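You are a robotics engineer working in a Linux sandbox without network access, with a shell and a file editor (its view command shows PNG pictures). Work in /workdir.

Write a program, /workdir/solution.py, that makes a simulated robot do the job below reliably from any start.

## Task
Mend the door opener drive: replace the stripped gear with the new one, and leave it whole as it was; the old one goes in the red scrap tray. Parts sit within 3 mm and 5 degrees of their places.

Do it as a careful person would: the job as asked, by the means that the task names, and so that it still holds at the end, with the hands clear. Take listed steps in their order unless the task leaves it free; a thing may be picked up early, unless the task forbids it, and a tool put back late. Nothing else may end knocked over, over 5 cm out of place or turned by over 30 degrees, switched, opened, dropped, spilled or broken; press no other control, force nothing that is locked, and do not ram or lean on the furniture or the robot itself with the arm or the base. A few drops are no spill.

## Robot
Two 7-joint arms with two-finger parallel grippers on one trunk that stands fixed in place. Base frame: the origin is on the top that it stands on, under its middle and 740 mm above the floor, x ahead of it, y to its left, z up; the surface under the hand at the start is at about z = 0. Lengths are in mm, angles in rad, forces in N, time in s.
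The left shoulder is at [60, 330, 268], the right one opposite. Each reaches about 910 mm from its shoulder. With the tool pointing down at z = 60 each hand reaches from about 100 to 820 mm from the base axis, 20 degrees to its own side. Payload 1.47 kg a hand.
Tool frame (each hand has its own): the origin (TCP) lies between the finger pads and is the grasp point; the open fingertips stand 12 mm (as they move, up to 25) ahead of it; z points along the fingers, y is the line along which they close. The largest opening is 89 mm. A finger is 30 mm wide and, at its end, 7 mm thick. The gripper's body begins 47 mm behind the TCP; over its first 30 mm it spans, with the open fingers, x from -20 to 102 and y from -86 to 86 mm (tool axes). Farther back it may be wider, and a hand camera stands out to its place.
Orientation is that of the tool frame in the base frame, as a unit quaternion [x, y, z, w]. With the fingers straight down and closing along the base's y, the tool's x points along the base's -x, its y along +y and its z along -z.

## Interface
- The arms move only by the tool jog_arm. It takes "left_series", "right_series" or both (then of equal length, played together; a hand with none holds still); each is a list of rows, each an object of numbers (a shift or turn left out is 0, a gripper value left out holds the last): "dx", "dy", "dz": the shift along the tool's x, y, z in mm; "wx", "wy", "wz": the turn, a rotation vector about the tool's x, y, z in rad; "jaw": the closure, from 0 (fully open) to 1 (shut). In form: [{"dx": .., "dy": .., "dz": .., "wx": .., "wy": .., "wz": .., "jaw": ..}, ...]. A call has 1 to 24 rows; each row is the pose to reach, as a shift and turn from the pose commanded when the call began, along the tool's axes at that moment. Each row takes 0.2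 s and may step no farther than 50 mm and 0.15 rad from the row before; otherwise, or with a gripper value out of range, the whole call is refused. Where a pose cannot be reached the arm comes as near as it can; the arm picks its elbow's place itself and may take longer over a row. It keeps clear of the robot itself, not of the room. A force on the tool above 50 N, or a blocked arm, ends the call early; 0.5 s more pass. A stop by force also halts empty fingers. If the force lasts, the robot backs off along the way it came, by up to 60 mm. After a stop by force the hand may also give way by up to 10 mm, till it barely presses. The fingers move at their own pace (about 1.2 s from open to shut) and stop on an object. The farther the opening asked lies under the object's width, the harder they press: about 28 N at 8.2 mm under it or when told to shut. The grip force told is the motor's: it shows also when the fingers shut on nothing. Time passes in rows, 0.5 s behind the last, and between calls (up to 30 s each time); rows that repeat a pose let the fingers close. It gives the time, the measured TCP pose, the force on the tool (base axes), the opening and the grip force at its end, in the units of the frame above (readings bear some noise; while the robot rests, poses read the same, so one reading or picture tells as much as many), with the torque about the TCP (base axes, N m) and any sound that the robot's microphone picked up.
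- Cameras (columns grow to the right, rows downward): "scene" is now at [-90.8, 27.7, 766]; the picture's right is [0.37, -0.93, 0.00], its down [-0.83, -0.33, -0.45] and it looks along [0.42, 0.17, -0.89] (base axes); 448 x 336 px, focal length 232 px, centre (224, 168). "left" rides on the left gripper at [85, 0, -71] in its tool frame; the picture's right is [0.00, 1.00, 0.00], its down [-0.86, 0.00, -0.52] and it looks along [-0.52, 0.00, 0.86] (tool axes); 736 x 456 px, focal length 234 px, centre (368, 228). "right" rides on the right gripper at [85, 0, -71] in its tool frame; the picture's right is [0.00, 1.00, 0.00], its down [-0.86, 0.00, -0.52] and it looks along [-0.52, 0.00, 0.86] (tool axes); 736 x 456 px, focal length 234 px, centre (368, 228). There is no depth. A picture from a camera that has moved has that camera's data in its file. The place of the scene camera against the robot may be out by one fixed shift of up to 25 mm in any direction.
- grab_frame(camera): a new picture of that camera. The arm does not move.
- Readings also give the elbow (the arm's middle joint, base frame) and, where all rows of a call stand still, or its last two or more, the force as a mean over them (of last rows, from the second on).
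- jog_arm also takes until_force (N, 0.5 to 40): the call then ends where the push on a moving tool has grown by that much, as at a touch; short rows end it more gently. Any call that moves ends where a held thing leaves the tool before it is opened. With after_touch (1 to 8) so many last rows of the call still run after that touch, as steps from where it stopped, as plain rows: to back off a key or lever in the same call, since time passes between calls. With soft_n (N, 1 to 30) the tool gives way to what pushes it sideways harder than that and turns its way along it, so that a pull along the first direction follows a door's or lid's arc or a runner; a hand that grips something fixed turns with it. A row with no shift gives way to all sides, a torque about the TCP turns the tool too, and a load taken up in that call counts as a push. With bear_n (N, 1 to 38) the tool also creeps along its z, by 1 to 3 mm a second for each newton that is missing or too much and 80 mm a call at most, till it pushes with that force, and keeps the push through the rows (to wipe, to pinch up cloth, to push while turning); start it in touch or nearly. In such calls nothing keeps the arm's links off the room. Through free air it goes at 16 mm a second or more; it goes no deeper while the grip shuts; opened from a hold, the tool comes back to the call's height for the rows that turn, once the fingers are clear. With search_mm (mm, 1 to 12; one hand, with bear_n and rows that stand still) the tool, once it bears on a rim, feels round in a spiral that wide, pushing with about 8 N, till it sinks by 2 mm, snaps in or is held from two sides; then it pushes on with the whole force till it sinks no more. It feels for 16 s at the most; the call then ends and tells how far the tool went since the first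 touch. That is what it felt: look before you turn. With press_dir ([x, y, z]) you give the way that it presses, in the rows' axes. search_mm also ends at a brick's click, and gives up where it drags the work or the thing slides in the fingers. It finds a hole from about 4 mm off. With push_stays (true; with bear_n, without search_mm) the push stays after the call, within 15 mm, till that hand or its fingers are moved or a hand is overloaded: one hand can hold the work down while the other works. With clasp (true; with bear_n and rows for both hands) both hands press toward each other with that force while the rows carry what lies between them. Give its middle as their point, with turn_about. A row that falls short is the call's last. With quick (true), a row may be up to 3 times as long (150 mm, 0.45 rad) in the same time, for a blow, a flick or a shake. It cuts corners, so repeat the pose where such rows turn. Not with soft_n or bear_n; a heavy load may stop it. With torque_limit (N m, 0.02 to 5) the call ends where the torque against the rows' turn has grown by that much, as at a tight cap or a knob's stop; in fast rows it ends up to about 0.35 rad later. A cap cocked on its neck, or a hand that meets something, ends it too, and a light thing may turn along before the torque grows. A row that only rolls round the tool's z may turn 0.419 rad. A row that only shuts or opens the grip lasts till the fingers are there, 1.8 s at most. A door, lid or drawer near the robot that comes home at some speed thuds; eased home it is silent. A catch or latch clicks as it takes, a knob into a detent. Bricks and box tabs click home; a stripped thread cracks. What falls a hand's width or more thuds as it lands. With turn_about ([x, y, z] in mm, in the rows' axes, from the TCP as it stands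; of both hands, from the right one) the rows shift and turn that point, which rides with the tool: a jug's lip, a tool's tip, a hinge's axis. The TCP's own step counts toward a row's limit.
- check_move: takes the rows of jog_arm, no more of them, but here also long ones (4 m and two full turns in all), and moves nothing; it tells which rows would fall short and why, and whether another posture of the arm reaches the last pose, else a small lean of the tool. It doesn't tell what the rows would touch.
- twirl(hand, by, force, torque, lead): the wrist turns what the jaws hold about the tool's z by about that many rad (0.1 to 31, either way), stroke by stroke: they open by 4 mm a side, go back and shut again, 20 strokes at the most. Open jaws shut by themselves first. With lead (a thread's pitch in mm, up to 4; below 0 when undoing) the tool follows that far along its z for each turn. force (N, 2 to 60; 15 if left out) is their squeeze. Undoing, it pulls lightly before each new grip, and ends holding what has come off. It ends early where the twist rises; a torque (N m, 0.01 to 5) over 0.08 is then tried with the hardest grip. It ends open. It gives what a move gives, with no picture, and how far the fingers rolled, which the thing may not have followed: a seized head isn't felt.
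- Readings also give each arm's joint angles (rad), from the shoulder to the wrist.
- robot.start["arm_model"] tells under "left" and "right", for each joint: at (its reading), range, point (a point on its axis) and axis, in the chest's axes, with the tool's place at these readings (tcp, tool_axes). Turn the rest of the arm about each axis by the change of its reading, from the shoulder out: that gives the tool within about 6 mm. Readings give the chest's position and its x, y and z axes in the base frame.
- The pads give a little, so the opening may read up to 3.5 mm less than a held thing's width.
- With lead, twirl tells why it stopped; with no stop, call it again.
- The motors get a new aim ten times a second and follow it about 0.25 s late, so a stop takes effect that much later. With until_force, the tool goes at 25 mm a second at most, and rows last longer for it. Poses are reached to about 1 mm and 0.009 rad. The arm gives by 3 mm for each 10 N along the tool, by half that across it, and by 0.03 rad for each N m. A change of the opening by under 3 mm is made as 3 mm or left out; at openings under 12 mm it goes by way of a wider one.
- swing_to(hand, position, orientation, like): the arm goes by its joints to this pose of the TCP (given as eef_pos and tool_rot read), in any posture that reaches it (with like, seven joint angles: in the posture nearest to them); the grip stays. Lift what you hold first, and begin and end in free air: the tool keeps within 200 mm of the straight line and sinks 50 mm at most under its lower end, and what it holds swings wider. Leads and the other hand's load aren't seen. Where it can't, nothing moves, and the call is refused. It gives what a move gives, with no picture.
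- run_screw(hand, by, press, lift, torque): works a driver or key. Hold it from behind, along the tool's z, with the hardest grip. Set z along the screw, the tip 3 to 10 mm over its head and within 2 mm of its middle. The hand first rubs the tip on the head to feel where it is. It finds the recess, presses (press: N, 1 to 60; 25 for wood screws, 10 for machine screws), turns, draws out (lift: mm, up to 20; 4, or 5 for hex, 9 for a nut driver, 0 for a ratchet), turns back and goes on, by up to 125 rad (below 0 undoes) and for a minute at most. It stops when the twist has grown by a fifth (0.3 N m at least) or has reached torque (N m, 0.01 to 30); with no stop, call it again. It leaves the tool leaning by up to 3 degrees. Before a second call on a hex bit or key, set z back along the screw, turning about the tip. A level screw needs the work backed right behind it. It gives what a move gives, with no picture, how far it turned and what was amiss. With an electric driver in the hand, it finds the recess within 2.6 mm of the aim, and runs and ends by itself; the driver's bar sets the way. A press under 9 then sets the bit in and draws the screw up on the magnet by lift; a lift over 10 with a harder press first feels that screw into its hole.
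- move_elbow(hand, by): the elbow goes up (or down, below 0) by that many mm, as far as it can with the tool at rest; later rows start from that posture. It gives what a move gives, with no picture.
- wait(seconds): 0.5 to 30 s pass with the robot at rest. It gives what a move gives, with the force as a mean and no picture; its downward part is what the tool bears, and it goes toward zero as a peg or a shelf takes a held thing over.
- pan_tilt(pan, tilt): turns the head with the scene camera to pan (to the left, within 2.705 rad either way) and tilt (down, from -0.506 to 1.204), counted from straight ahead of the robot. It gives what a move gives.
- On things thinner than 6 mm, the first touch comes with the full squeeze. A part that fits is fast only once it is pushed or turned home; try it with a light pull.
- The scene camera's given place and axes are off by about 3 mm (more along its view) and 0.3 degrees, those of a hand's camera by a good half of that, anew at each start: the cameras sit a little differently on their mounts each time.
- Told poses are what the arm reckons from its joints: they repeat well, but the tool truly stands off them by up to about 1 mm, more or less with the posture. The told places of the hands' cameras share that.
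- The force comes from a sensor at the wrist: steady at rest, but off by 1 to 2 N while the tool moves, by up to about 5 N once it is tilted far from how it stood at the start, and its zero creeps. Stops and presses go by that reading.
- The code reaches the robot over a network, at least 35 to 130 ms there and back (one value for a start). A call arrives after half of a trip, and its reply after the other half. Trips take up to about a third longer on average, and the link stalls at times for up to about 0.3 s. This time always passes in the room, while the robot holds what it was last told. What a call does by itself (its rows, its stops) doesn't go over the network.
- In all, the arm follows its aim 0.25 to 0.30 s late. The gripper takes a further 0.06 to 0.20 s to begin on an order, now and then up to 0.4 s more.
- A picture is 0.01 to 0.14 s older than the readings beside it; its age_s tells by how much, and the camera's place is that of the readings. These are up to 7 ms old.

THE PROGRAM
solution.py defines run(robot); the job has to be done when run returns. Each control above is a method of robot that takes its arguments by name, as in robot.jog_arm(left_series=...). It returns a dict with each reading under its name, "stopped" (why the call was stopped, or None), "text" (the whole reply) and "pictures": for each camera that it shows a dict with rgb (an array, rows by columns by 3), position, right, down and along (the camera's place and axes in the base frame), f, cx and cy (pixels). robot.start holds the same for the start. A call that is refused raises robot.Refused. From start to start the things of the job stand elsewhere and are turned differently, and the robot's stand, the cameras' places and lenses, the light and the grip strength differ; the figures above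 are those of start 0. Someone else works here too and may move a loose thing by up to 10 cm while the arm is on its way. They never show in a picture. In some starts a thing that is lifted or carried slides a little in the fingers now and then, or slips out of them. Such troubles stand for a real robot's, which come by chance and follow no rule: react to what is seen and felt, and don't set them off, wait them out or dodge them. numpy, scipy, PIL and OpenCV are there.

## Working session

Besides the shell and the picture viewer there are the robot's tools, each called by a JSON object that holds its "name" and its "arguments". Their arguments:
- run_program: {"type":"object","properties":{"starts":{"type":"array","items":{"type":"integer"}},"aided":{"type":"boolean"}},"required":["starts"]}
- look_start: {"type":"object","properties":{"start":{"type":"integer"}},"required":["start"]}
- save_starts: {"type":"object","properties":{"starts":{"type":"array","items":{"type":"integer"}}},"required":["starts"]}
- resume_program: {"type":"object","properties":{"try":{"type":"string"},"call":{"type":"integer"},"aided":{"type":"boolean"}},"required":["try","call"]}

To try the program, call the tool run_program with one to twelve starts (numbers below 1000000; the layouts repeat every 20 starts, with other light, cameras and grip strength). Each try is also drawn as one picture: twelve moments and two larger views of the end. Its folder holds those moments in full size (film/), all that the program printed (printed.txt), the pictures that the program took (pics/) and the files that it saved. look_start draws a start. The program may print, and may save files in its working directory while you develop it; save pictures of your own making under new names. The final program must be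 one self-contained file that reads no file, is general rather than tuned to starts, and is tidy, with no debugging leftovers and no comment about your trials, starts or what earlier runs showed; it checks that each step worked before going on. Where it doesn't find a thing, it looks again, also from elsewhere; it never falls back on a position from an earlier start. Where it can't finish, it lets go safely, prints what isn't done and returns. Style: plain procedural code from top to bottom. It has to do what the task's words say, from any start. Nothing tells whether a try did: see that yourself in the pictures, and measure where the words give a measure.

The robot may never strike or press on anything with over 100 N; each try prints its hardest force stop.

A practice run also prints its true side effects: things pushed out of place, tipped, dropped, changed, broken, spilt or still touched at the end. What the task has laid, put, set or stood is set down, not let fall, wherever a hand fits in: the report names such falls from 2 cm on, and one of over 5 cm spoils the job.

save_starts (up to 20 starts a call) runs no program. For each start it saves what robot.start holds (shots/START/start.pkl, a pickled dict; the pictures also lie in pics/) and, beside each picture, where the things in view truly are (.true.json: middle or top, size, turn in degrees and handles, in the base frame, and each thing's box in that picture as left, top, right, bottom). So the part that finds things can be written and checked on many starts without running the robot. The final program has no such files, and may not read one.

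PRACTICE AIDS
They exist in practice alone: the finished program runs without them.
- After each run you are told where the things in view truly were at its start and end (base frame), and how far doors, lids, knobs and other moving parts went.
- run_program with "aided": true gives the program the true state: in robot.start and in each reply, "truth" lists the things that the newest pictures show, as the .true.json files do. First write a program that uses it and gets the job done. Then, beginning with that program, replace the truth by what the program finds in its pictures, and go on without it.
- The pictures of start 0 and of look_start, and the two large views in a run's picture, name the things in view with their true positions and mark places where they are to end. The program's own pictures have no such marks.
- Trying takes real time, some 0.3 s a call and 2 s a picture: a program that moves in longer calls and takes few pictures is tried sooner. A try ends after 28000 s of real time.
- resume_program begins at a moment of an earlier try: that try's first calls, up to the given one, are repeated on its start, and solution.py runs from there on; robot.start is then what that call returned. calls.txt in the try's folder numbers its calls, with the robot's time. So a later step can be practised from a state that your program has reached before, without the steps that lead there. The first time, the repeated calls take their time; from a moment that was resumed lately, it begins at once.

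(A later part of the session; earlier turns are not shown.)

View /workdir/tmp/m.png

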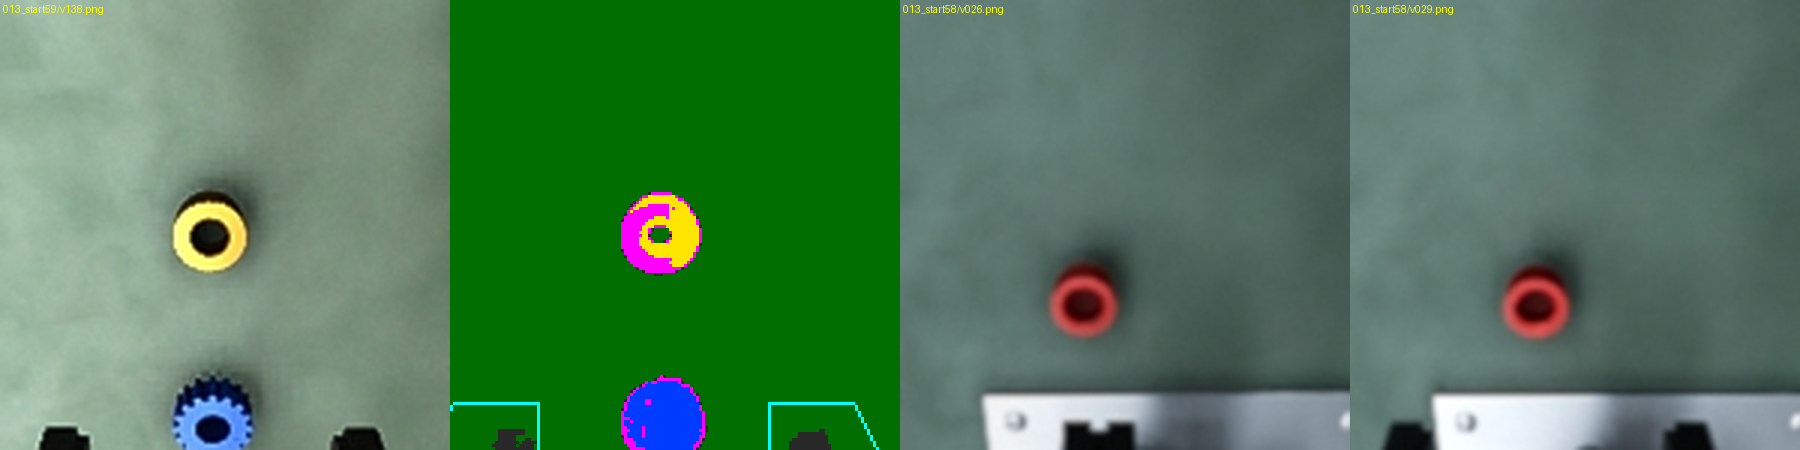

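```bash
cd /workdir && cat build.sh && cat src/a_head.py src/b_see.py
```

```text
#!/bin/bash
cd /workdir; cat src/[a-y]_*.py > main.py
if [ "$1" = final ]; then cp main.py solution.py; else cat main.py src/z_dev.py > solution.py; fi
python3 -c "import solution" && python3 -m pyflakes main.py 2>/dev/null; wc -l main.py
"""Replace the stripped gear of the door opener drive.

Cap, pinion, bridge and collar come off the shaft and wait on the mat, the stripped
gear goes into the scrap tray, and the stack is built up again on the new gear.
Lengths are in mm, forces in N, angles in degrees. A place is (x, y, z of the foot, yaw).
"""
from types import SimpleNamespace

import cv2
import numpy as np
from scipy.optimize import minimize
from scipy.spatial.transform import Rotation


class Unfinished(Exception):
    """The job can't be taken any further."""


class Setback(Exception):
    """A step did not go as planned, and has to be begun again."""


# ---------------------------------------------------------------- the things

def cylinder(radius, bottom, top):
    turns = np.linspace(0, 2 * np.pi, 32, endpoint=False)
    return np.array([[radius * np.cos(a), radius * np.sin(a), z] for a in turns for z in (bottom, top)])


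def box(x0, x1, y0, y1, bottom, top):
    xs, ys = (np.linspace(a, b, 2 + int((b - a) / 12)) for a, b in ((x0, x1), (y0, y1)))
    return np.array([[x, y, z] for x in xs for y in ys for z in (bottom, top)], float)


def thing(colour, shape, half, height, **more):
    return SimpleNamespace(colour=colour, shape=shape, half=np.array(half), height=height, **more)


# shape: convex pieces that show in the thing's colour; half: half its length and breadth;
# seat: height of its foot on the shaft; width, grip: the jaws' opening on it and the
# fingertips' height over its foot.
GEAR = [cylinder(34, 0, 12.3), cylinder(13, 0, 30)]
BRIDGE = [box(-68, 68, -15, 15, 0, 10), box(22, 43, -8, 8, 0, 20), box(-43, -22, -8, 8, 0, 20)]
TRAY = np.vstack([cylinder(10, 0, 25) + [x, y, 0] for x in (-70, 70) for y in (-50, 50)]
                 + [box(-70, 70, -60, 60, 0, 25), box(-80, 80, -50, 50, 0, 25)])
PLATE, MOTOR = box(-86, 194, -63, 97, 0, 4), box(88, 165, 12, 85, 0, 62)
THINGS = {
    'cap': thing('red', [cylinder(10.5, 0, 15)], (11, 11), 15, seat=89, width=21, grip=1.5),
    'pinion': thing('blue', [cylinder(14.3, 0, 14)], (15, 15), 14, seat=75, width=29.5, grip=1.5),
    'bridge': thing('black', BRIDGE, (68, 15), 20, seat=65, width=30, grip=1.5),
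    'collar': thing('bronze', [cylinder(11.5, 0, 12)], (12, 12), 12, seat=52, width=23, grip=1.5),
    'stripped gear': thing('brown', GEAR, (36, 36), 30, seat=22, width=26, grip=17),
    'new gear': thing('white', GEAR, (36, 36), 30, seat=22, width=26, grip=17),
    'tray': thing('red', [TRAY], (80, 60), 25),
    'drive': thing('not mat', [PLATE, MOTOR], (140, 80), 104),
}
STACK = ['cap', 'pinion', 'bridge', 'collar']
CLICKING = ['cap', 'bridge']
SHAFT_TOP = 98.6
FLOOR = 4
DRIVE_BULK = np.vstack([PLATE, MOTOR, box(95, 172, -36, -4, 0, 35), box(-48, 90, 34, 56, 0, 42),
                        box(-68, 68, -15, 15, 0, 104), cylinder(36, 0, 35)])


# ---------------------------------------------------------------- pictures

def turn(yaw):
    return Rotation.from_euler('z', yaw, degrees=True).as_matrix()


def placed(points, place):
    return points @ turn(place[3]).T + place[:3]


def project(view, points):
    """Pixel columns and rows of points in the base frame."""
    offset = np.asarray(points, float) - view.position
    depth = np.maximum(offset @ view.along, 1.0)
    return np.stack([view.cx - 0.5 + view.f * (offset @ view.right) / depth,
                     view.cy - 0.5 + view.f * (offset @ view.down) / depth], -1)


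def on_level(view, pixels, z):
    """Where the rays through these pixels meet the level z."""
    slope = (np.asarray(pixels, float) + 0.5 - [view.cx, view.cy]) / view.f
    rays = view.along + slope[..., :1] * view.right + slope[..., 1:] * view.down
    return view.position + rays * (z - view.position[2]) / np.minimum(rays[..., 2:], -1e-3)


def colour_masks(rgb):
    """Sort the pixels by their colour against the mat's, which takes out the light's cast."""
    logs = np.log(cv2.GaussianBlur(rgb.astype(np.float32), (0, 0), 0.7) + 6)
    green = np.clip(logs[..., 1] - (logs[..., 0] + logs[..., 2]) / 2, -0.02, 0.26)
    _, greener = cv2.threshold(((green + 0.02) * 900).astype(np.uint8), 0, 1, cv2.THRESH_OTSU)
    r, g, b = np.moveaxis(logs - np.median(logs[greener > 0], axis=0), -1, 0)
    red, blue, light = r - g, b - g, (r + g + b) / 3
    pale, warm = (red + blue) / 2, red - blue
    mat = (pale < 0.085) & (pale > -0.12) & (abs(warm) < 0.2) & (light > -2.0) & (light < 0.6)
    grey = ~mat & (abs(warm) < 0.25) & (pale < 0.45)
    return {'mat': mat, 'not mat': ~mat,
            'red': (red > 0.7) & (blue > -0.22),
            'blue': (blue > 0.5) & (warm < -0.45),
            'bronze': (blue < -0.2) & (red > 0.2) & (red < 1.3),
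            'brown': (warm > 0.25) & (red > 0.2) & (red < 0.75) & (blue < 0.1),
            'white': grey & (light > -0.3),
            'black': grey & (light < 0.1)}


def own_hand(view, width):
    """Mask of the pixels that the fingers and the gripper's body hide."""
    rows, columns = view.rgb.shape[:2]
    mask = np.zeros((rows, columns), np.uint8)
    mask[int(view.cy + 0.71 * view.f):] = 1
    inner, top = (0.0042 + 8e-6 * width) * width, 0.055 + 1e-5 * width ** 2
    wedge = np.array([[inner - 0.02, top], [inner + 0.1, top], [inner + 0.27, 0.39], [inner + 0.48, 0.54],
                      [inner + 0.78, 0.72], [inner + 0.04, 0.72], [0.85 * inner, 0.3]])
    for side in (-1, 1):
        cv2.fillPoly(mask, [np.int32(wedge * [side, 1] * view.f + [view.cx, view.cy])], 1)
    return mask > 0


def read_picture(picture, width):
    view = SimpleNamespace(**picture)
    for key in ('position', 'right', 'down', 'along'):
        setattr(view, key, np.array(picture[key], float))
    view.hidden = own_hand(view, width)
    view.masks = colour_masks(view.rgb)
    return view


def outline(view, shape, place, corner=(0, 0), size=None, zoom=1):
    """Silhouette of a shape at a place, in a window of the picture."""
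    mask = np.zeros(size or view.hidden.shape, np.uint8)
    for piece in shape:
        pixels = (project(view, placed(piece, place)) - corner + 0.5) * zoom - 0.5
        cv2.fillConvexPoly(mask, cv2.convexHull(np.int32(np.clip(pixels, -9000, 9000) * 16)), 1, cv2.LINE_8, 4)
    return mask


def blobs(view, colour):
    """Outer contours of the patches of one colour."""
    mask = (view.masks[colour] & ~view.hidden).astype(np.uint8)
    return cv2.findContours(mask, cv2.RETR_EXTERNAL, cv2.CHAIN_APPROX_NONE)[0]


def match(view, colour, shape, place, free):
    """Shift the free numbers of a place till the silhouette covers the colour best.

    Gives the place and how well it fits, from 0 to 1.
    """
    place = np.array(place, float)
    pixels = project(view, placed(np.vstack(shape), place))
    extent = np.ptp(pixels, axis=0).max()
    limit = np.array(view.hidden.shape[::-1])
    low = np.clip(pixels.min(0) - 8 - 0.25 * extent, 0, limit).astype(int)
    high = np.clip(pixels.max(0) + 8 + 0.25 * extent, 0, limit).astype(int)
    if (high - low).min() < 8:
        return place, 0.0
    window = np.s_[low[1]:high[1], low[0]:high[0]]
    zoom = int(np.clip(400 // (high - low).max(), 1, 4))
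    found = (view.masks[colour][window] & ~view.hidden[window]).astype(np.uint8)
    contours, nesting = cv2.findContours(found, cv2.RETR_CCOMP, cv2.CHAIN_APPROX_SIMPLE)
    holes = [c for i, c in enumerate(contours) if nesting[0, i, 3] >= 0 and cv2.contourArea(c) < 0.3 * extent ** 2]
    cv2.drawContours(found, holes, -1, 1, cv2.FILLED)
    gain = np.where(view.hidden[window], 0, 2.0 * found - 1).astype(np.float32)
    gain = cv2.resize(gain, None, fx=zoom, fy=zoom, interpolation=cv2.INTER_LINEAR)

    def covered(values):
        place[free] = values
        return outline(view, shape, place, low, gain.shape, zoom)

    if free:
        start = place[free].copy()
        for size in (4.0, 1.0):
            simplex = start + np.vstack([np.zeros(len(free)), size * np.eye(len(free))])
            start = minimize(lambda values: -float(gain[covered(values) > 0].sum()), start, method='Nelder-Mead',
                             options={'initial_simplex': simplex, 'xatol': 0.1, 'fatol': 1e9}).x
        place[free] = start
    inside = covered(place[free])
    margin = cv2.distanceTransform(1 - inside, cv2.DIST_L2, 3) < zoom * (2 + 0.12 * extent)
    inside = inside > 0
    whole = cv2.contourArea(cv2.convexHull(np.float32(pixels))) * zoom ** 2
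    hit, missed = (gain[inside] > 0).sum(), (gain[inside] < 0).sum()
    spilt = (gain[margin & ~inside] > 0).sum()
    return place, hit / max(hit + missed + spilt, 0.75 * whole, 1)


def candidates(view, name, z):
    """All places with their foot on the level z where the thing seems to stand, with their fit."""
    item = THINGS[name]
    middle = z + item.shape[0][:, 2].mean()
    oblong = item.half[0] != item.half[1]
    found = []
    for contour in blobs(view, item.colour):
        if len(contour) < 12:
            continue
        ground = on_level(view, contour[:, 0], middle)[:, :2].astype(np.float32)
        centre, sides, angle = cv2.minAreaRect(ground)
        if not (item.half[0] < max(sides) < 3.2 * item.half[0] + item.height and min(sides) > 0.8 * item.half[1]):
            continue
        yaw = angle + (90 if sides[1] > sides[0] else 0)
        found.append(match(view, item.colour, item.shape, [*centre, z, yaw], [0, 1, 3] if oblong else [0, 1]))
    return sorted(found, key=lambda entry: -entry[1])
```

```bash
cd /workdir && cat src/c_move.py src/d_map.py
```

```text
# ---------------------------------------------------------------- the arms

TIP = 25           # the fingertips stand this far ahead of the TCP
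TRAVEL = 152       # at this height of the TCP, hand and load clear the drive
REACH = (235, 660)
REST = {'left': ([330, 520, 320], [-0.2, -0.6, -0.3, 2.3, -0.15, 1.45, 1.15]),
        'right': ([270, -480, 350], [-0.1, -0.75, -0.3, 2.25, -0.2, 1.55, -1.9])}


def tool_axes(yaw):
    """The tool pointing down, turned about the vertical."""
    return turn(yaw) @ np.diag([-1.0, 1.0, -1.0])


def note(job, reply):
    job.last = reply
    job.sounds += str(reply.get('heard') or '')
    return reply


def reading(job, key):
    return np.array(job.last[f'{job.hand}_{key}'], float)


def take_measured_pose(job):
    """Count from where the tool really is."""
    axes = Rotation.from_quat(reading(job, 'tool_rot')).as_matrix()
    job.aim[job.hand] = reading(job, 'eef_pos'), axes
    job.yaw[job.hand] += wrap(np.degrees(np.arctan2(-axes[1, 0], -axes[0, 0])) - job.yaw[job.hand])


def aimed(job):
    """The commanded pose of the working hand as (x, y, z, yaw)."""
    return np.array([*job.aim[job.hand][0], job.yaw[job.hand]])


def look(job):
    picture = job.robot.grab_frame(camera=job.hand)['pictures'][job.hand]
    return read_picture(picture, float(reading(job, 'grip_width')))


def rows_to(job, poses):
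    """Rows from the commanded pose through these poses. A lean of the tool is taken out on the way."""
    origin, axes = job.aim[job.hand]
    lean = Rotation.from_matrix(tool_axes(job.yaw[job.hand]).T @ axes).as_rotvec()
    rows = []
    for index, pose in enumerate(poses):
        left = max(0.0, 1 - 0.03 * (index + 1) / max(np.linalg.norm(lean), 1e-6))
        spin = Rotation.from_matrix(axes.T @ tool_axes(pose[3])) * Rotation.from_rotvec(lean * left)
        values = map(float, [*axes.T @ (pose[:3] - origin), *spin.as_rotvec()])
        rows.append(dict(zip(('dx', 'dy', 'dz', 'wx', 'wy', 'wz'), values)))
    return rows


def play(job, poses, width=None, **options):
    """One jog through these poses. Tells whether it ended at a touch that was asked for."""
    origin, axes = job.aim[job.hand]
    rows = rows_to(job, poses)
    if width is not None:
        rows = [dict(row, jaw=float(np.clip(1 - width / 89.3, 0, 1))) for row in rows]
    reply = note(job, job.robot.jog_arm(**{f'{job.hand}_series': rows}, **options))
    touched = 'as was asked' in (reply['stopped'] or '')
    fault = 'out of reach' if 'out of reach' in reply['text'] else None if touched else reply['stopped']
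    end, job.yaw[job.hand] = poses[-1][:3], poses[-1][3]
    if touched:
        way = (end - origin) / max(np.linalg.norm(end - origin), 1e-6)
        end = origin + way * (way @ (reading(job, 'eef_pos') - origin))
    job.aim[job.hand] = end.copy(), axes @ Rotation.from_rotvec([rows[-1][key] for key in ('wx', 'wy', 'wz')]).as_matrix()
    if fault or 'bear_n' in options:
        take_measured_pose(job)
    if job.held and reading(job, 'grip_width') < THINGS[job.held].width - 6:
        raise Setback(f'the {job.held} slipped out of the fingers')
    if fault and 'bear_n' not in options:
        raise Setback(f'the {job.hand} arm did not get where it was sent: {fault}')
    return touched


def can_reach(job, poses):
    return 'every row is in reach' in job.robot.check_move(**{f'{job.hand}_series': rows_to(job, poses)})['text']


def wrap(angle, period=360):
    return (angle + period / 2) % period - period / 2


def move(job, xy=None, z=None, yaw=None, width=None, step=30.0, **options):
    """Go in a straight line, bent only to keep off the arm's own foot. Tells whether it touched."""
    start = aimed(job)
    goal = np.array([*(start[:2] if xy is None else xy[:2]), start[2] if z is None else z,
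                     start[3] if yaw is None else yaw])
    count = int(max(np.linalg.norm(goal[:3] - start[:3]) / step, abs(goal[3] - start[3]) / 6.5)) + 1
    base = job.bases[job.hand]
    nearest = min(REACH[0], *(np.linalg.norm(end[:2] - base) for end in (start, goal)))
    while True:
        poses = np.linspace(start, goal, count + 1)
        radius = np.linalg.norm(poses[:, :2] - base, axis=1, keepdims=True)
        poses[:, :2] = base + (poses[:, :2] - base) * np.maximum(1, nearest / radius)
        if np.linalg.norm(np.diff(poses[:, :3], axis=0), axis=1).max() <= step:
            break
        count += 1
    for first in range(1, count + 1, 24):
        if play(job, poses[first:first + 24], width, **options):
            return True
    return False


def jaws(job, width):
    """Open the jaws to this width, or shut them with 0. Gives the opening reached."""
    play(job, [aimed(job)], width)
    return float(reading(job, 'grip_width'))


def settle(job):
    """In free air, take out what the tool stands off its commanded pose."""
    for _ in range(2):
        goal = aimed(job)
        askew = (Rotation.from_quat(reading(job, 'tool_rot')).inv() * Rotation.from_matrix(tool_axes(goal[3]))).magnitude()
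        if np.linalg.norm(reading(job, 'eef_pos') - goal[:3]) < 1.1 and askew < 0.012:
            return
        take_measured_pose(job)
        move(job, goal, goal[2], goal[3])


def lower(job, z, force=3.0, step=4.0):
    """Feel the way down to z. Tells whether something was touched."""
    return move(job, z=z, step=step, until_force=force)


def rise(job, z=TRAVEL):
    if aimed(job)[2] < z - 3:
        move(job, z=z, step=8.0 if job.held else 20.0)


def travel(job, xy, yaw, z=TRAVEL, width=None):
    """Up, across and down to z, which is no lower than the travelling height."""
    rise(job)
    if z > aimed(job)[2] + 30:
        move(job, z=z)
    elif z < aimed(job)[2] - 30:
        move(job, xy, yaw=yaw, width=width)
    move(job, xy, z, yaw, width, step=22.0 if job.held else 35.0)
    if z == TRAVEL:
        settle(job)


def in_reach(job, hand, xy, margin=0):
    return REACH[0] + margin <= np.linalg.norm(xy[:2] - job.bases[hand]) <= REACH[1] - margin


def yaw_range(job, hand, xy):
    """The yaws that the wrist can take with the tool at xy."""
    x, y = xy[:2] - job.bases[hand]
    azimuth = np.degrees(np.arctan2(y, x))
    return azimuth - 300, azimuth - 35


def usual_yaw(job, hand, xy):
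    return float(np.clip(-90, *yaw_range(job, hand, xy)))


def bring_within_reach(job, hand, xy):
    offset = xy[:2] - job.bases[hand]
    radius = np.linalg.norm(offset)
    return job.bases[hand] + offset * np.clip(radius, *REACH) / radius


def use_hand(job, hand):
    """Change hands; the other one goes to rest."""
    if hand != job.hand:
        x, y, z = REST[job.hand][0]
        travel(job, np.array([x, y]), -90, z)
        job.hand = hand


def take_posture(job):
    """Bring both arms to rest, in the posture that leaves the wrists free to turn."""
    for job.hand in ('right', 'left'):
        take_measured_pose(job)
        at = aimed(job)
        move(job, [min(at[0], 340), at[1]], max(at[2], 350))
        position, joints = REST[job.hand]
        note(job, job.robot.swing_to(hand=job.hand, position=position, like=joints,
                                     orientation=Rotation.from_matrix(tool_axes(-90)).as_quat().tolist()))
        take_measured_pose(job)


# ---------------------------------------------------------------- what lies where

CELL = 5
GRID = np.stack(np.meshgrid(np.arange(0, 760, CELL), np.arange(-650, 950, CELL), indexing='ij'), -1).astype(float)
STATIONS = [(330, 500), (330, 280), (310, 60), (280, -160)]
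MORE_STATIONS = [(380, -60), (400, 170), (400, 400), (250, 620)]


def at_cells(grid, points):
    """The values of a map at these points."""
    cells = np.round((np.asarray(points)[..., :2] - GRID[0, 0]) / CELL).astype(int)
    return grid[np.clip(cells[..., 0], 0, grid.shape[0] - 1), np.clip(cells[..., 1], 0, grid.shape[1] - 1)]


def mat_in(view):
    """Map of the cells where this picture shows bare mat."""
    pixels = np.float32(project(view, np.dstack([GRID, np.zeros(GRID.shape[:2])])))
    bare = (view.masks['mat'] & ~view.hidden).astype(np.uint8)
    return cv2.remap(cv2.medianBlur(bare, 5), pixels[..., 0], pixels[..., 1], cv2.INTER_NEAREST) > 0


def beyond(name, place, points):
    """How far these points lie outside the footprint of a thing; below 0 inside it."""
    local = (np.asarray(points)[..., :2] - place[:2]) @ turn(place[3])[:2, :2]
    corners = THINGS[name].shape[0][:, :2]
    return np.maximum(corners.min(0) - local, local - corners.max(0)).max(-1)


def stands_free(job, name, place):
    """From 0 to 1: how well the map shows this thing's footprint with bare mat around it."""
    distance = beyond(name, place, GRID)
    return (1 - job.mat[distance < -8].mean()) * job.mat[(distance > 8) & (distance < 25)].mean()


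def find_drive(job, views):
    """The drive is the plate on the mat that carries the red cap."""
    best, best_score = None, 0.55
    caps = [place for view in views for place, fit in candidates(view, 'cap', THINGS['cap'].seat) if fit > 0.6]
    for cap in caps:
        if 100 < cap[0] < 600 and -400 < cap[1] < 700:
            for yaw in range(-270, 90, 6):
                place = np.array([*cap[:2], 0, yaw])
                score = stands_free(job, 'drive', place)
                if score > best_score:
                    best, best_score = place, score
    return best


def find_on_mat(job, views, name):
    found = [(fit, place) for view in views for place, fit in candidates(view, name, 0)
             if fit > 0.72 and 80 < place[0] < 700 and -560 < place[1] < 860 and stands_free(job, name, place) > 0.4]
    return max(found, key=lambda entry: entry[0])[1] if found else None


def survey(job):
    """Map the mat from above, and find the drive, the tray and the new gear."""
    views = []
    for stations in (STATIONS, MORE_STATIONS):
        for station in map(np.array, stations):
            travel(job, station, usual_yaw(job, 'left', station), 320)
            views.append(look(job))
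        job.mat = np.any([mat_in(view) for view in views], axis=0)
        found = {'drive': find_drive(job, views), 'tray': find_on_mat(job, views, 'tray'),
                 'new gear': find_on_mat(job, views, 'new gear')}
        missing = [name for name, place in found.items() if place is None]
        if not missing:
            break
    else:
        raise Unfinished('not found: ' + ', '.join(missing))
    unknown = ~job.mat
    for name, place in found.items():
        unknown &= beyond(name, place, GRID) > 18
    job.unknown = cv2.morphologyEx(unknown.astype(np.uint8), cv2.MORPH_OPEN, np.ones((5, 5), np.uint8)) > 0
    job.drive = found.pop('drive')
    job.places.update(found)


def shaft_yaw(job):
    """The hand's yaw at the shaft: the jaws close across the bridge."""
    low, high = yaw_range(job, 'left', job.drive)
    yaw = low + (job.drive[3] - low) % 360
    return yaw if yaw <= high else yaw - 180


def measure_drive(job):
    """From close by, take the shaft's place from the cap and the drive's yaw from its plate."""
    cap = THINGS['cap']
    for height in (185, 165, TRAVEL, TRAVEL):
        travel(job, job.drive, shaft_yaw(job), height, cap.width + 25)
        view = look(job)
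        top, fit = match(view, 'red', cap.shape, job.drive + [0, 0, cap.seat, 0], [0, 1])
        plate, plate_fit = match(view, 'not mat', THINGS['drive'].shape, job.drive, [0, 1, 3])
        if fit > 0.75 and plate_fit > 0.6:
            job.drive = np.array([*top[:2], 0, plate[3]])
            if height == TRAVEL:
                return
    raise Unfinished('the cap on the shaft could not be made out')


def obstacles(job, without):
    """Points (x, y, height) of all that stands on the mat. What isn't known counts as tall."""
    tall = GRID[::2, ::2][job.unknown[::2, ::2]]
    points = [np.c_[tall, np.full(len(tall), 300)], placed(DRIVE_BULK, job.drive)]
    points += [placed(np.vstack(THINGS[name].shape), place) for name, place in job.places.items() if name != without]
    points = np.vstack(points)
    return points[points[:, 2] > 1]


def clearance(points, name, place, with_part):
    """The least gap between these points and a hand at this place that grips the part or lets it go."""
    item = THINGS[name]
    local = (points[:, :2] - place[:2]) @ tool_axes(place[3])[:2, :2]
    tip, spread = place[2] + item.grip, item.width / 2 + 9
    blocks = [(-15, 15, spread + 8, tip), (-17, 17, spread + 22, tip + 20), (-20, 20, 70, tip + 42), (-45, 120, 88, tip + 68)]
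    if with_part:
        blocks.append((-item.half[0], item.half[0], item.half[1], place[2]))
    gap = 50.0
    for back, front, side, bottom in blocks:
        x, y = local[points[:, 2] > bottom].T
        gap = np.maximum(np.maximum(back - x, x - front), abs(y) - side).min(initial=gap)
    return gap


def free_spot(job, name, hands, near):
    """A roomy spot on the mat that these hands reach, not far from a given point."""
    points = obstacles(job, name)
    best, best_score = None, -np.inf
    for xy in GRID[::3, ::3][(job.mat & (GRID[..., 0] >= 165))[::3, ::3]]:
        way = np.linalg.norm(xy - near[:2])
        if 50 - 0.1 * way < best_score or not all(in_reach(job, hand, xy, 15) for hand in hands):
            continue
        if any(np.linalg.norm(xy - bad) < 50 for bad in job.bad_spots):
            continue
        close = points[abs(points[:, :2] - xy).max(1) < 200]
        gap = min(clearance(close, name, [*xy, 0, usual_yaw(job, hand, xy)], True) for hand in hands)
        if gap > 5 and min(gap, 40) - 0.1 * way > best_score:
            best, best_score = xy, min(gap, 40) - 0.1 * way
    if best is None:
        raise Unfinished(f'there is no room on the mat for the {name}')
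    return best


def roomiest_yaw(job, name, place):
    """The yaw at which the working hand best gets at a part."""
    low, high = yaw_range(job, job.hand, place)
    usual = usual_yaw(job, job.hand, place)
    yaws = place[3] + np.arange(-720, 721, 180) if name == 'bridge' else usual + np.arange(-270, 271, 15)
    points = obstacles(job, name)
    merit = {yaw: min(clearance(points, name, [*place[:3], yaw], False), 20) - 0.05 * abs(yaw - usual)
             for yaw in yaws if low <= yaw <= high}
    for yaw in sorted(merit, key=merit.get, reverse=True):
        way = np.linspace(aimed(job), [*place[:2], max(aimed(job)[2], TRAVEL), yaw], 9)[1:]
        down = np.linspace(way[-1], [*place[:2], place[2] + THINGS[name].grip + TIP, yaw], 13)[1:]
        if can_reach(job, [*way, *down]):
            return yaw
    raise Unfinished(f'the {name} lies where the hand cannot get at it')


def recognise(job, view, name):
    """The place of a loose thing in this picture, or None."""
    for place, fit in candidates(view, name, 0):
        on_plate = beyond('drive', job.drive, place) < 0
        if name != 'tray' and (on_plate or beyond('tray', job.places['tray'], place) < 0):
            place, fit = match(view, THINGS[name].colour, THINGS[name].shape, place + [0, 0, FLOOR, 0],
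                               [0, 1, 3] if name == 'bridge' else [0, 1])
        on_shaft = np.linalg.norm(place[:2] - job.drive[:2]) < 45
        if fit > 0.72 and not on_shaft and not at_cells(job.unknown, place) and not (on_plate and name == 'new gear'):
            return place
    return None


def hand_for(job, place):
    for hand in ('left', 'right'):
        if in_reach(job, hand, place):
            return hand
    raise Unfinished('a thing lies where neither hand reaches it')


def search(job, name, near):
    """Look for a loose thing, first about where it is expected, then all over the mat."""
    if not job.held:
        use_hand(job, job.hand if in_reach(job, job.hand, near) else hand_for(job, near))
    stations = [(near[:2], TRAVEL), (near[:2] - [0, 60], TRAVEL + 40), (near[:2] + [0, 60], TRAVEL + 40)]
    stations += [(np.array(xy), 320) for xy in sorted(STATIONS + MORE_STATIONS, key=lambda xy: np.linalg.norm(xy - near[:2]))]
    for xy, z in stations:
        xy = bring_within_reach(job, job.hand, xy)
        travel(job, xy, usual_yaw(job, job.hand, xy), z)
        place = recognise(job, look(job), name)
        if place is not None:
            job.places[name] = place
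            return place
    raise Unfinished(f'the {name} could not be found')
```

```bash
cd /workdir && cat src/e_job.py src/z_dev.py && cat tv.py
```

```text
# ---------------------------------------------------------------- handling the parts

def foot_height(job):
    """How high the foot of the held part stands."""
    return reading(job, 'eef_pos')[2] - job.drop


def grasp(job, name, foot):
    """Go down on a part that stands below the hand, and shut the jaws on it."""
    item = THINGS[name]
    settle(job)
    if lower(job, foot + item.grip + TIP, force=4.0) and reading(job, 'eef_pos')[2] > foot + item.grip + TIP + 3:
        raise Setback(f'the fingers met something on the way down to the {name}')
    if abs(jaws(job, 0) - item.width) > 2.5:
        raise Setback(f'the jaws did not close on the {name}')
    job.held, job.drop, job.ahead = name, reading(job, 'eef_pos')[2] - foot, 0.0


def let_go(job):
    name, job.held = job.held, None
    jaws(job, THINGS[name].width + 18)


def take_off_shaft(job, name):
    """Grip the top part of the stack without straining the shaft, and draw it off."""
    item = THINGS[name]
    use_hand(job, 'left')
    travel(job, job.drive, shaft_yaw(job), width=item.width + 18)
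    unloaded = reading(job, 'wrist_force')
    grasp(job, name, item.seat)
    across = tool_axes(aimed(job)[3])[:, 1]
    for _ in range(3):
        strain = (reading(job, 'wrist_force') - unloaded) @ across
        if abs(strain) < 3.5:
            break
        move(job, aimed(job)[:3] + across * strain / 7)
    job.drive[:2] += across[:2] * ((reading(job, 'eef_pos') - job.drive[:3]) @ across)
    job.on_shaft.remove(name)
    if name in CLICKING:
        move(job, z=aimed(job)[2] + 16, step=2.0)
    rise(job)


def take_off_mat(job, name):
    """Close in on a loose part while it is seen to lie still, check how it sits in the fingers, and lift it."""
    item = THINGS[name]
    place = job.places[name]
    use_hand(job, hand_for(job, place))
    travel(job, place, roomiest_yaw(job, name, place), width=item.width + 18)
    for height, allowed in ((TRAVEL, 20), (place[2] + item.height + TIP + 14, 8)):
        if height < TRAVEL:
            lower(job, height)
        seen = recognise(job, look(job), name)
        if seen is None or np.linalg.norm(seen[:2] - place[:2]) > allowed:
            job.places[name] = place if seen is None else seen
            raise Setback(f'the {name} is no longer where it was')
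        place = job.places[name] = seen
        move(job, place, yaw=aimed(job)[3] + (wrap(place[3] - aimed(job)[3], 180) if name == 'bridge' else 0))
    grasp(job, name, place[2])
    at, yaw = reading(job, 'eef_pos'), aimed(job)[3]
    held_at, fit = match(look(job), item.colour, item.shape, [*at[:2], place[2], yaw], [0, 1])
    job.ahead = (held_at[:3] - at) @ tool_axes(yaw)[:, 0] if fit > 0.7 else 0.0
    if abs(job.ahead) > 5:
        let_go(job)
        raise Setback(f'the {name} sits badly in the fingers')
    del job.places[name]
    rise(job)


def set_down(job, xy, yaw, level):
    """Lower the held part till it stands on this level, and let it go. Tells whether it got there."""
    name = job.held
    travel(job, xy, yaw)
    touched = lower(job, level + job.drop - 6)
    if not touched or foot_height(job) > level + 9:
        rise(job)
        return False
    let_go(job)
    job.places[name] = np.array([*reading(job, 'eef_pos')[:2], level, yaw])
    rise(job)
    return True


def put_on_mat(job, hands, near):
    for _ in range(4):
        xy = free_spot(job, job.held, hands, near)
        if set_down(job, xy, usual_yaw(job, job.hand, xy), 0):
            return
        job.bad_spots.append(xy)
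    raise Unfinished(f'the {job.held} could not be set down')


def put_in_tray(job):
    for _ in range(4):
        tray = job.places['tray']
        if not in_reach(job, job.hand, tray):
            return put_on_mat(job, ['left', 'right'], tray)
        yaw = usual_yaw(job, job.hand, tray)
        travel(job, bring_within_reach(job, job.hand, tray[:2] - 70 * tool_axes(yaw)[:2, 0]), yaw)
        seen = recognise(job, look(job), 'tray')
        if seen is None:
            seen = search(job, 'tray', tray)
        job.places['tray'] = seen
        if np.linalg.norm(seen[:2] - tray[:2]) < 15 and set_down(job, seen, yaw, FLOOR):
            return
    put_on_mat(job, [job.hand], tray)


def put_on_shaft(job):
    """Feel the held part onto the shaft and slide it down to its seat."""
    name = job.held
    item, yaw = THINGS[name], shaft_yaw(job)
    travel(job, job.drive[:3] - job.ahead * tool_axes(yaw)[:, 0], yaw)
    unloaded, job.sounds = reading(job, 'wrist_force'), ''
    reached = np.inf
    for _ in range(6):
        lower(job, item.seat + job.drop - 3, force=3.0 if reached == np.inf else 6.0)
        if foot_height(job) > item.seat + 2.5:
            if foot_height(job) > min(SHAFT_TOP - 2.5, reached - 1):
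                play(job, [aimed(job)] * 3, bear_n=8, search_mm=5)
            else:
                move(job, aimed(job)[:2] + (reading(job, 'wrist_force') - unloaded)[:2] / 7)
        reached = foot_height(job)
        if reached < item.seat + 2.5:
            break
    else:
        rise(job)
        return put_on_mat(job, ['left'], job.drive)
    let_go(job)
    job.on_shaft.append(name)
    if name in CLICKING:
        press_home(job, name)
    rise(job)


def press_home(job, name):
    """Press on the cap or the bridge with the fingertips till it clicks."""
    top = THINGS[name].seat + (10 if name == 'bridge' else THINGS[name].height)
    rise(job, SHAFT_TOP + TIP + 14)
    move(job, job.drive, width=17 if name == 'bridge' else 0)
    jaws(job, 17 if name == 'bridge' else 0)
    settle(job)
    unloaded = reading(job, 'wrist_force')
    lower(job, top + TIP - 4)
    for _ in range(16):
        force = reading(job, 'wrist_force') - unloaded
        if 'snap' in job.sounds or force[2] > 40:
            break
        move(job, aimed(job)[:2] + force[:2] / 7, aimed(job)[2] - 1.8)
    move(job, z=top + TIP + 6, step=4.0)
    if 'snap' not in job.sounds:
        raise Setback(f'the {name} did not click')


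def recover(job, name):
    """After a setback: free the hand, go up, and find the part again."""
    at = aimed(job)
    if job.held and reading(job, 'grip_width') > THINGS[name].width - 6:
        rise(job)
        put_on_mat(job, [job.hand], at)
        return
    job.held = None
    jaws(job, THINGS[name].width + 18)
    rise(job)
    if name in job.on_shaft:
        return
    if np.linalg.norm(at[:2] - job.drive[:2]) < 10 and reading(job, 'eef_pos')[2] > 0 and at[2] - job.drop < SHAFT_TOP + 2:
        job.on_shaft.append(name)
        return
    search(job, name, job.places.get(name, at))


def lies_in_tray(job, name):
    return name in job.places and beyond('tray', job.places['tray'], job.places[name]) < -30


def bring(job, name, goal):
    """Take a part from wherever it is to the 'mat', the 'tray' or the 'shaft'."""
    trouble = None
    for _ in range(10):
        try:
            if trouble:
                trouble, _ = None, recover(job, name)
            if name in job.on_shaft:
                if goal == 'shaft':
                    return
                take_off_shaft(job, name)
            elif goal == 'mat' and job.places[name][2] == 0 or goal == 'tray' and lies_in_tray(job, name):
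                return
            else:
                take_off_mat(job, name)
            if goal == 'tray':
                put_in_tray(job)
                search(job, name, job.places[name])
            elif goal == 'shaft' and job.hand == 'left':
                put_on_shaft(job)
            else:
                put_on_mat(job, {'left', job.hand}, job.drive)
        except Setback as setback:
            print(setback)
            trouble = setback
    raise Unfinished(f'the {name} could not be brought to the {goal}')


def run(robot):
    start = robot.start
    job = SimpleNamespace(robot=robot, last=start, sounds='', hand='left', aim={}, yaw={'left': 0.0, 'right': 0.0}, held=None, drop=0.0,
                          places={}, bad_spots=[], on_shaft=STACK + ['stripped gear'])
    job.bases = {hand: np.add(start['arm_model'][hand]['point'][0], start['chest position'])[:2] for hand in REST}
    steps = [(name, 'mat') for name in STACK] + [('stripped gear', 'tray')]
    steps += [(name, 'shaft') for name in ['new gear'] + STACK[::-1]]
    try:
        take_posture(job)
        survey(job)
        measure_drive(job)
        while steps:
            bring(job, *steps[0])
            steps.pop(0)
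        print('The drive is mended, and the stripped gear lies in the tray.')
    except (Unfinished, Setback, robot.Refused) as reason:
        print(f'Stopped: {reason}. Not done:', ', '.join(f'{name} to the {goal}' for name, goal in steps))
    rise(job, 260)


# ================= development wrapper (never part of the final program)
import pickle, sys, traceback
np.set_printoptions(suppress=True, precision=1, linewidth=200)
_TN = {'cap': 'red shaft cap', 'pinion': 'blue limit pinion', 'bridge': 'bearing bridge', 'collar': 'bronze thrust collar', 'stripped gear': 'stripped gear', 'new gear': 'new gear', 'tray': 'red scrap tray'}
_D = SimpleNamespace(n=0, pics=0, job=None, log=None, T={})
def _log(*a):
    print(*a, file=_D.log); _D.log.flush()
class _Robot:
    def __init__(self, r): self._r = r; self.start = r.start; self.Refused = r.Refused
    def __getattr__(self, k):
        f = getattr(self._r, k)
        def call(**kw):
            r = f(**kw); _D.n += 1
            fr = sys._getframe(1); st = []
            while fr and len(st) < 9:
                if fr.f_code.co_name not in ('play', 'w', 'run', 'move', 'note', '_run', 'bring'): st.append(fr.f_code.co_name)
                if fr.f_code.co_name == 'run': break
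                fr = fr.f_back
            job = _D.job; h = job.hand if job else 'left'
            if k == 'grab_frame':
                _D.pics += 1; pic = r['pictures'][kw['camera']]; t = r.get('truth')
                t = t.get('things', t) if isinstance(t, dict) else t
                _D.T = {x['name']: x for x in t or []}
                nm = 'v%03d' % _D.n
                pickle.dump(dict(pic=pic, truth=t, hand=h, last={a: b for a, b in job.last.items() if a not in ('pictures', 'truth', 'arm_model')}), open(nm + '.pkl', 'wb'))
                cv2.imwrite(nm + '.png', pic['rgb'][:, :, ::-1])
                x = _D.T.get(_TN.get(getattr(_D, 'name', None)))
                _log(_D.n, 'PIC', '<'.join(st[1:3]), '' if x is None else 'true %s %s tilt %s yaw %s' % (x['centre'], x['foot_top_z'], x['tilt'], x['yaw']), r.get('heard') or '', ('INHAND %s' % (np.array([*x['centre'][:2], x['foot_top_z'][0] + job.drop]) - reading(job, 'eef_pos'))) if x and job.held else '')
            elif k == 'check_move':
                if 'every row' not in r['text']: _log(_D.n, 'check', r['text'][:160].replace('\n', ' | '))
            else:
                s = r.get('stopped') or ''
                ex = {a: b for a, b in r.items() if 'went since' in a}
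                _log(_D.n, r.get('t'), '<'.join(st[:3]), h[0], np.array(r[h + '_eef_pos']), 'F', np.array(r[h + '_wrist_force']), 'w', r[h + '_grip_width'], 'TOUCH' if 'as was asked' in s else s[:150], r.get('heard') or '', *ex.values())
            return r
        return call
def _wrap(name, before=None, after=None):
    f = globals()[name]
    def w(job, *a, **k):
        _D.job = job
        if before: before(job, *a)
        try: r = f(job, *a, **k)
        except (Setback, Unfinished) as e:
            if not getattr(e, 'logged', 0): e.logged = 1; _log('!!', type(e).__name__, e); print('@%d' % _D.n, end=' ')
            raise
        if after: after(job, r, *a)
        return r
    globals()[name] = w
def _bring(job, name, goal): _D.name = name; _log('==', name, goal)
_wrap('take_posture'); _wrap('play')
_wrap('bring', _bring)
_wrap('survey', None, lambda job, r: (_log('   survey', job.drive, job.places), np.save('map.npy', np.array([job.mat, job.unknown]))))
_wrap('measure_drive', None, lambda job, r: _log('   drive', job.drive))
_wrap('recognise', None, lambda job, r, view, name: _log('   seen', name, r))
_wrap('free_spot', None, lambda job, r, *a: _log('   spot', r))
_wrap('roomiest_yaw', None, lambda job, r, *a: _log('   yaw', r))
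_wrap('take_off_mat', None, lambda job, r, *a: _log('   ahead', round(job.ahead, 1), 'drop', round(job.drop, 1))); _wrap('grasp'); _wrap('press_home')
def _peek(job, *a):
    if _D.aided: look(job)
_wrap('let_go', _peek)
_wrap('recover', _peek)
_wrap('travel', None, lambda job, r, *a: job.held and _peek(job))
_run = run
def run(robot):
    _D.log = open('log.txt', 'w'); _D.aided = 'truth' in robot.start
    try: _run(_Robot(robot))
    except Exception:
        _log(traceback.format_exc()); raise
    if _D.aided:
        look(_D.job)
        for n in ('cap', 'pinion', 'bridge', 'collar', 'new gear', 'stripped gear'):
            x = _D.T.get(_TN[n]); _log('END', n, x and (x['centre'], x['foot_top_z'], x['tilt'], x['yaw']))
import glob,pickle,sys,time
exec(''.join(open(f).read() for f in sorted(glob.glob('/workdir/src/[a-y]_*.py'))))
np.set_printoptions(suppress=True,precision=1,linewidth=220)
TN={'cap':'red shaft cap','pinion':'blue limit pinion','bridge':'bearing bridge','collar':'bronze thrust collar','stripped gear':'stripped gear','new gear':'new gear','tray':'red scrap tray'}
def ld(f):
    d=pickle.load(open(f,'rb')); t=d['truth']; t=t.get('things',t) if isinstance(t,dict) else t
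    h=d.get('hand','left')
    return read_picture(d['pic'],d['last'][h+'_grip_width']),{x['name']:x for x in (t or [])},d['last']
def tp(T,n):
    x=T.get(TN[n]); return None if x is None else np.array([*x['centre'][:2],x['foot_top_z'][0],x['yaw']])
def paint(v):
    im=np.zeros_like(v.rgb)+np.uint8([255,0,255])
    for k,c in dict(mat=(0,110,0),white=(255,255,255),black=(40,40,40),brown=(150,90,30),bronze=(255,230,0),red=(255,0,0),blue=(0,60,255)).items(): im[v.masks[k]]=c
    cs=cv2.findContours(v.hidden.astype(np.uint8),cv2.RETR_EXTERNAL,cv2.CHAIN_APPROX_SIMPLE)[0]
    cv2.drawContours(im,cs,-1,(0,255,255),1); return im
if __name__=='__main__':
    ims=[paint(ld(f)[0]) for f in sys.argv[1:]]
    while len(ims)%3: ims.append(ims[0]*0)
    M=np.vstack([np.hstack(ims[i:i+3]) for i in range(0,len(ims),3)])
    cv2.imwrite('tmp/m.png',cv2.resize(M[:,:,::-1],None,fx=0.8,fy=0.8,interpolation=cv2.INTER_AREA))
```

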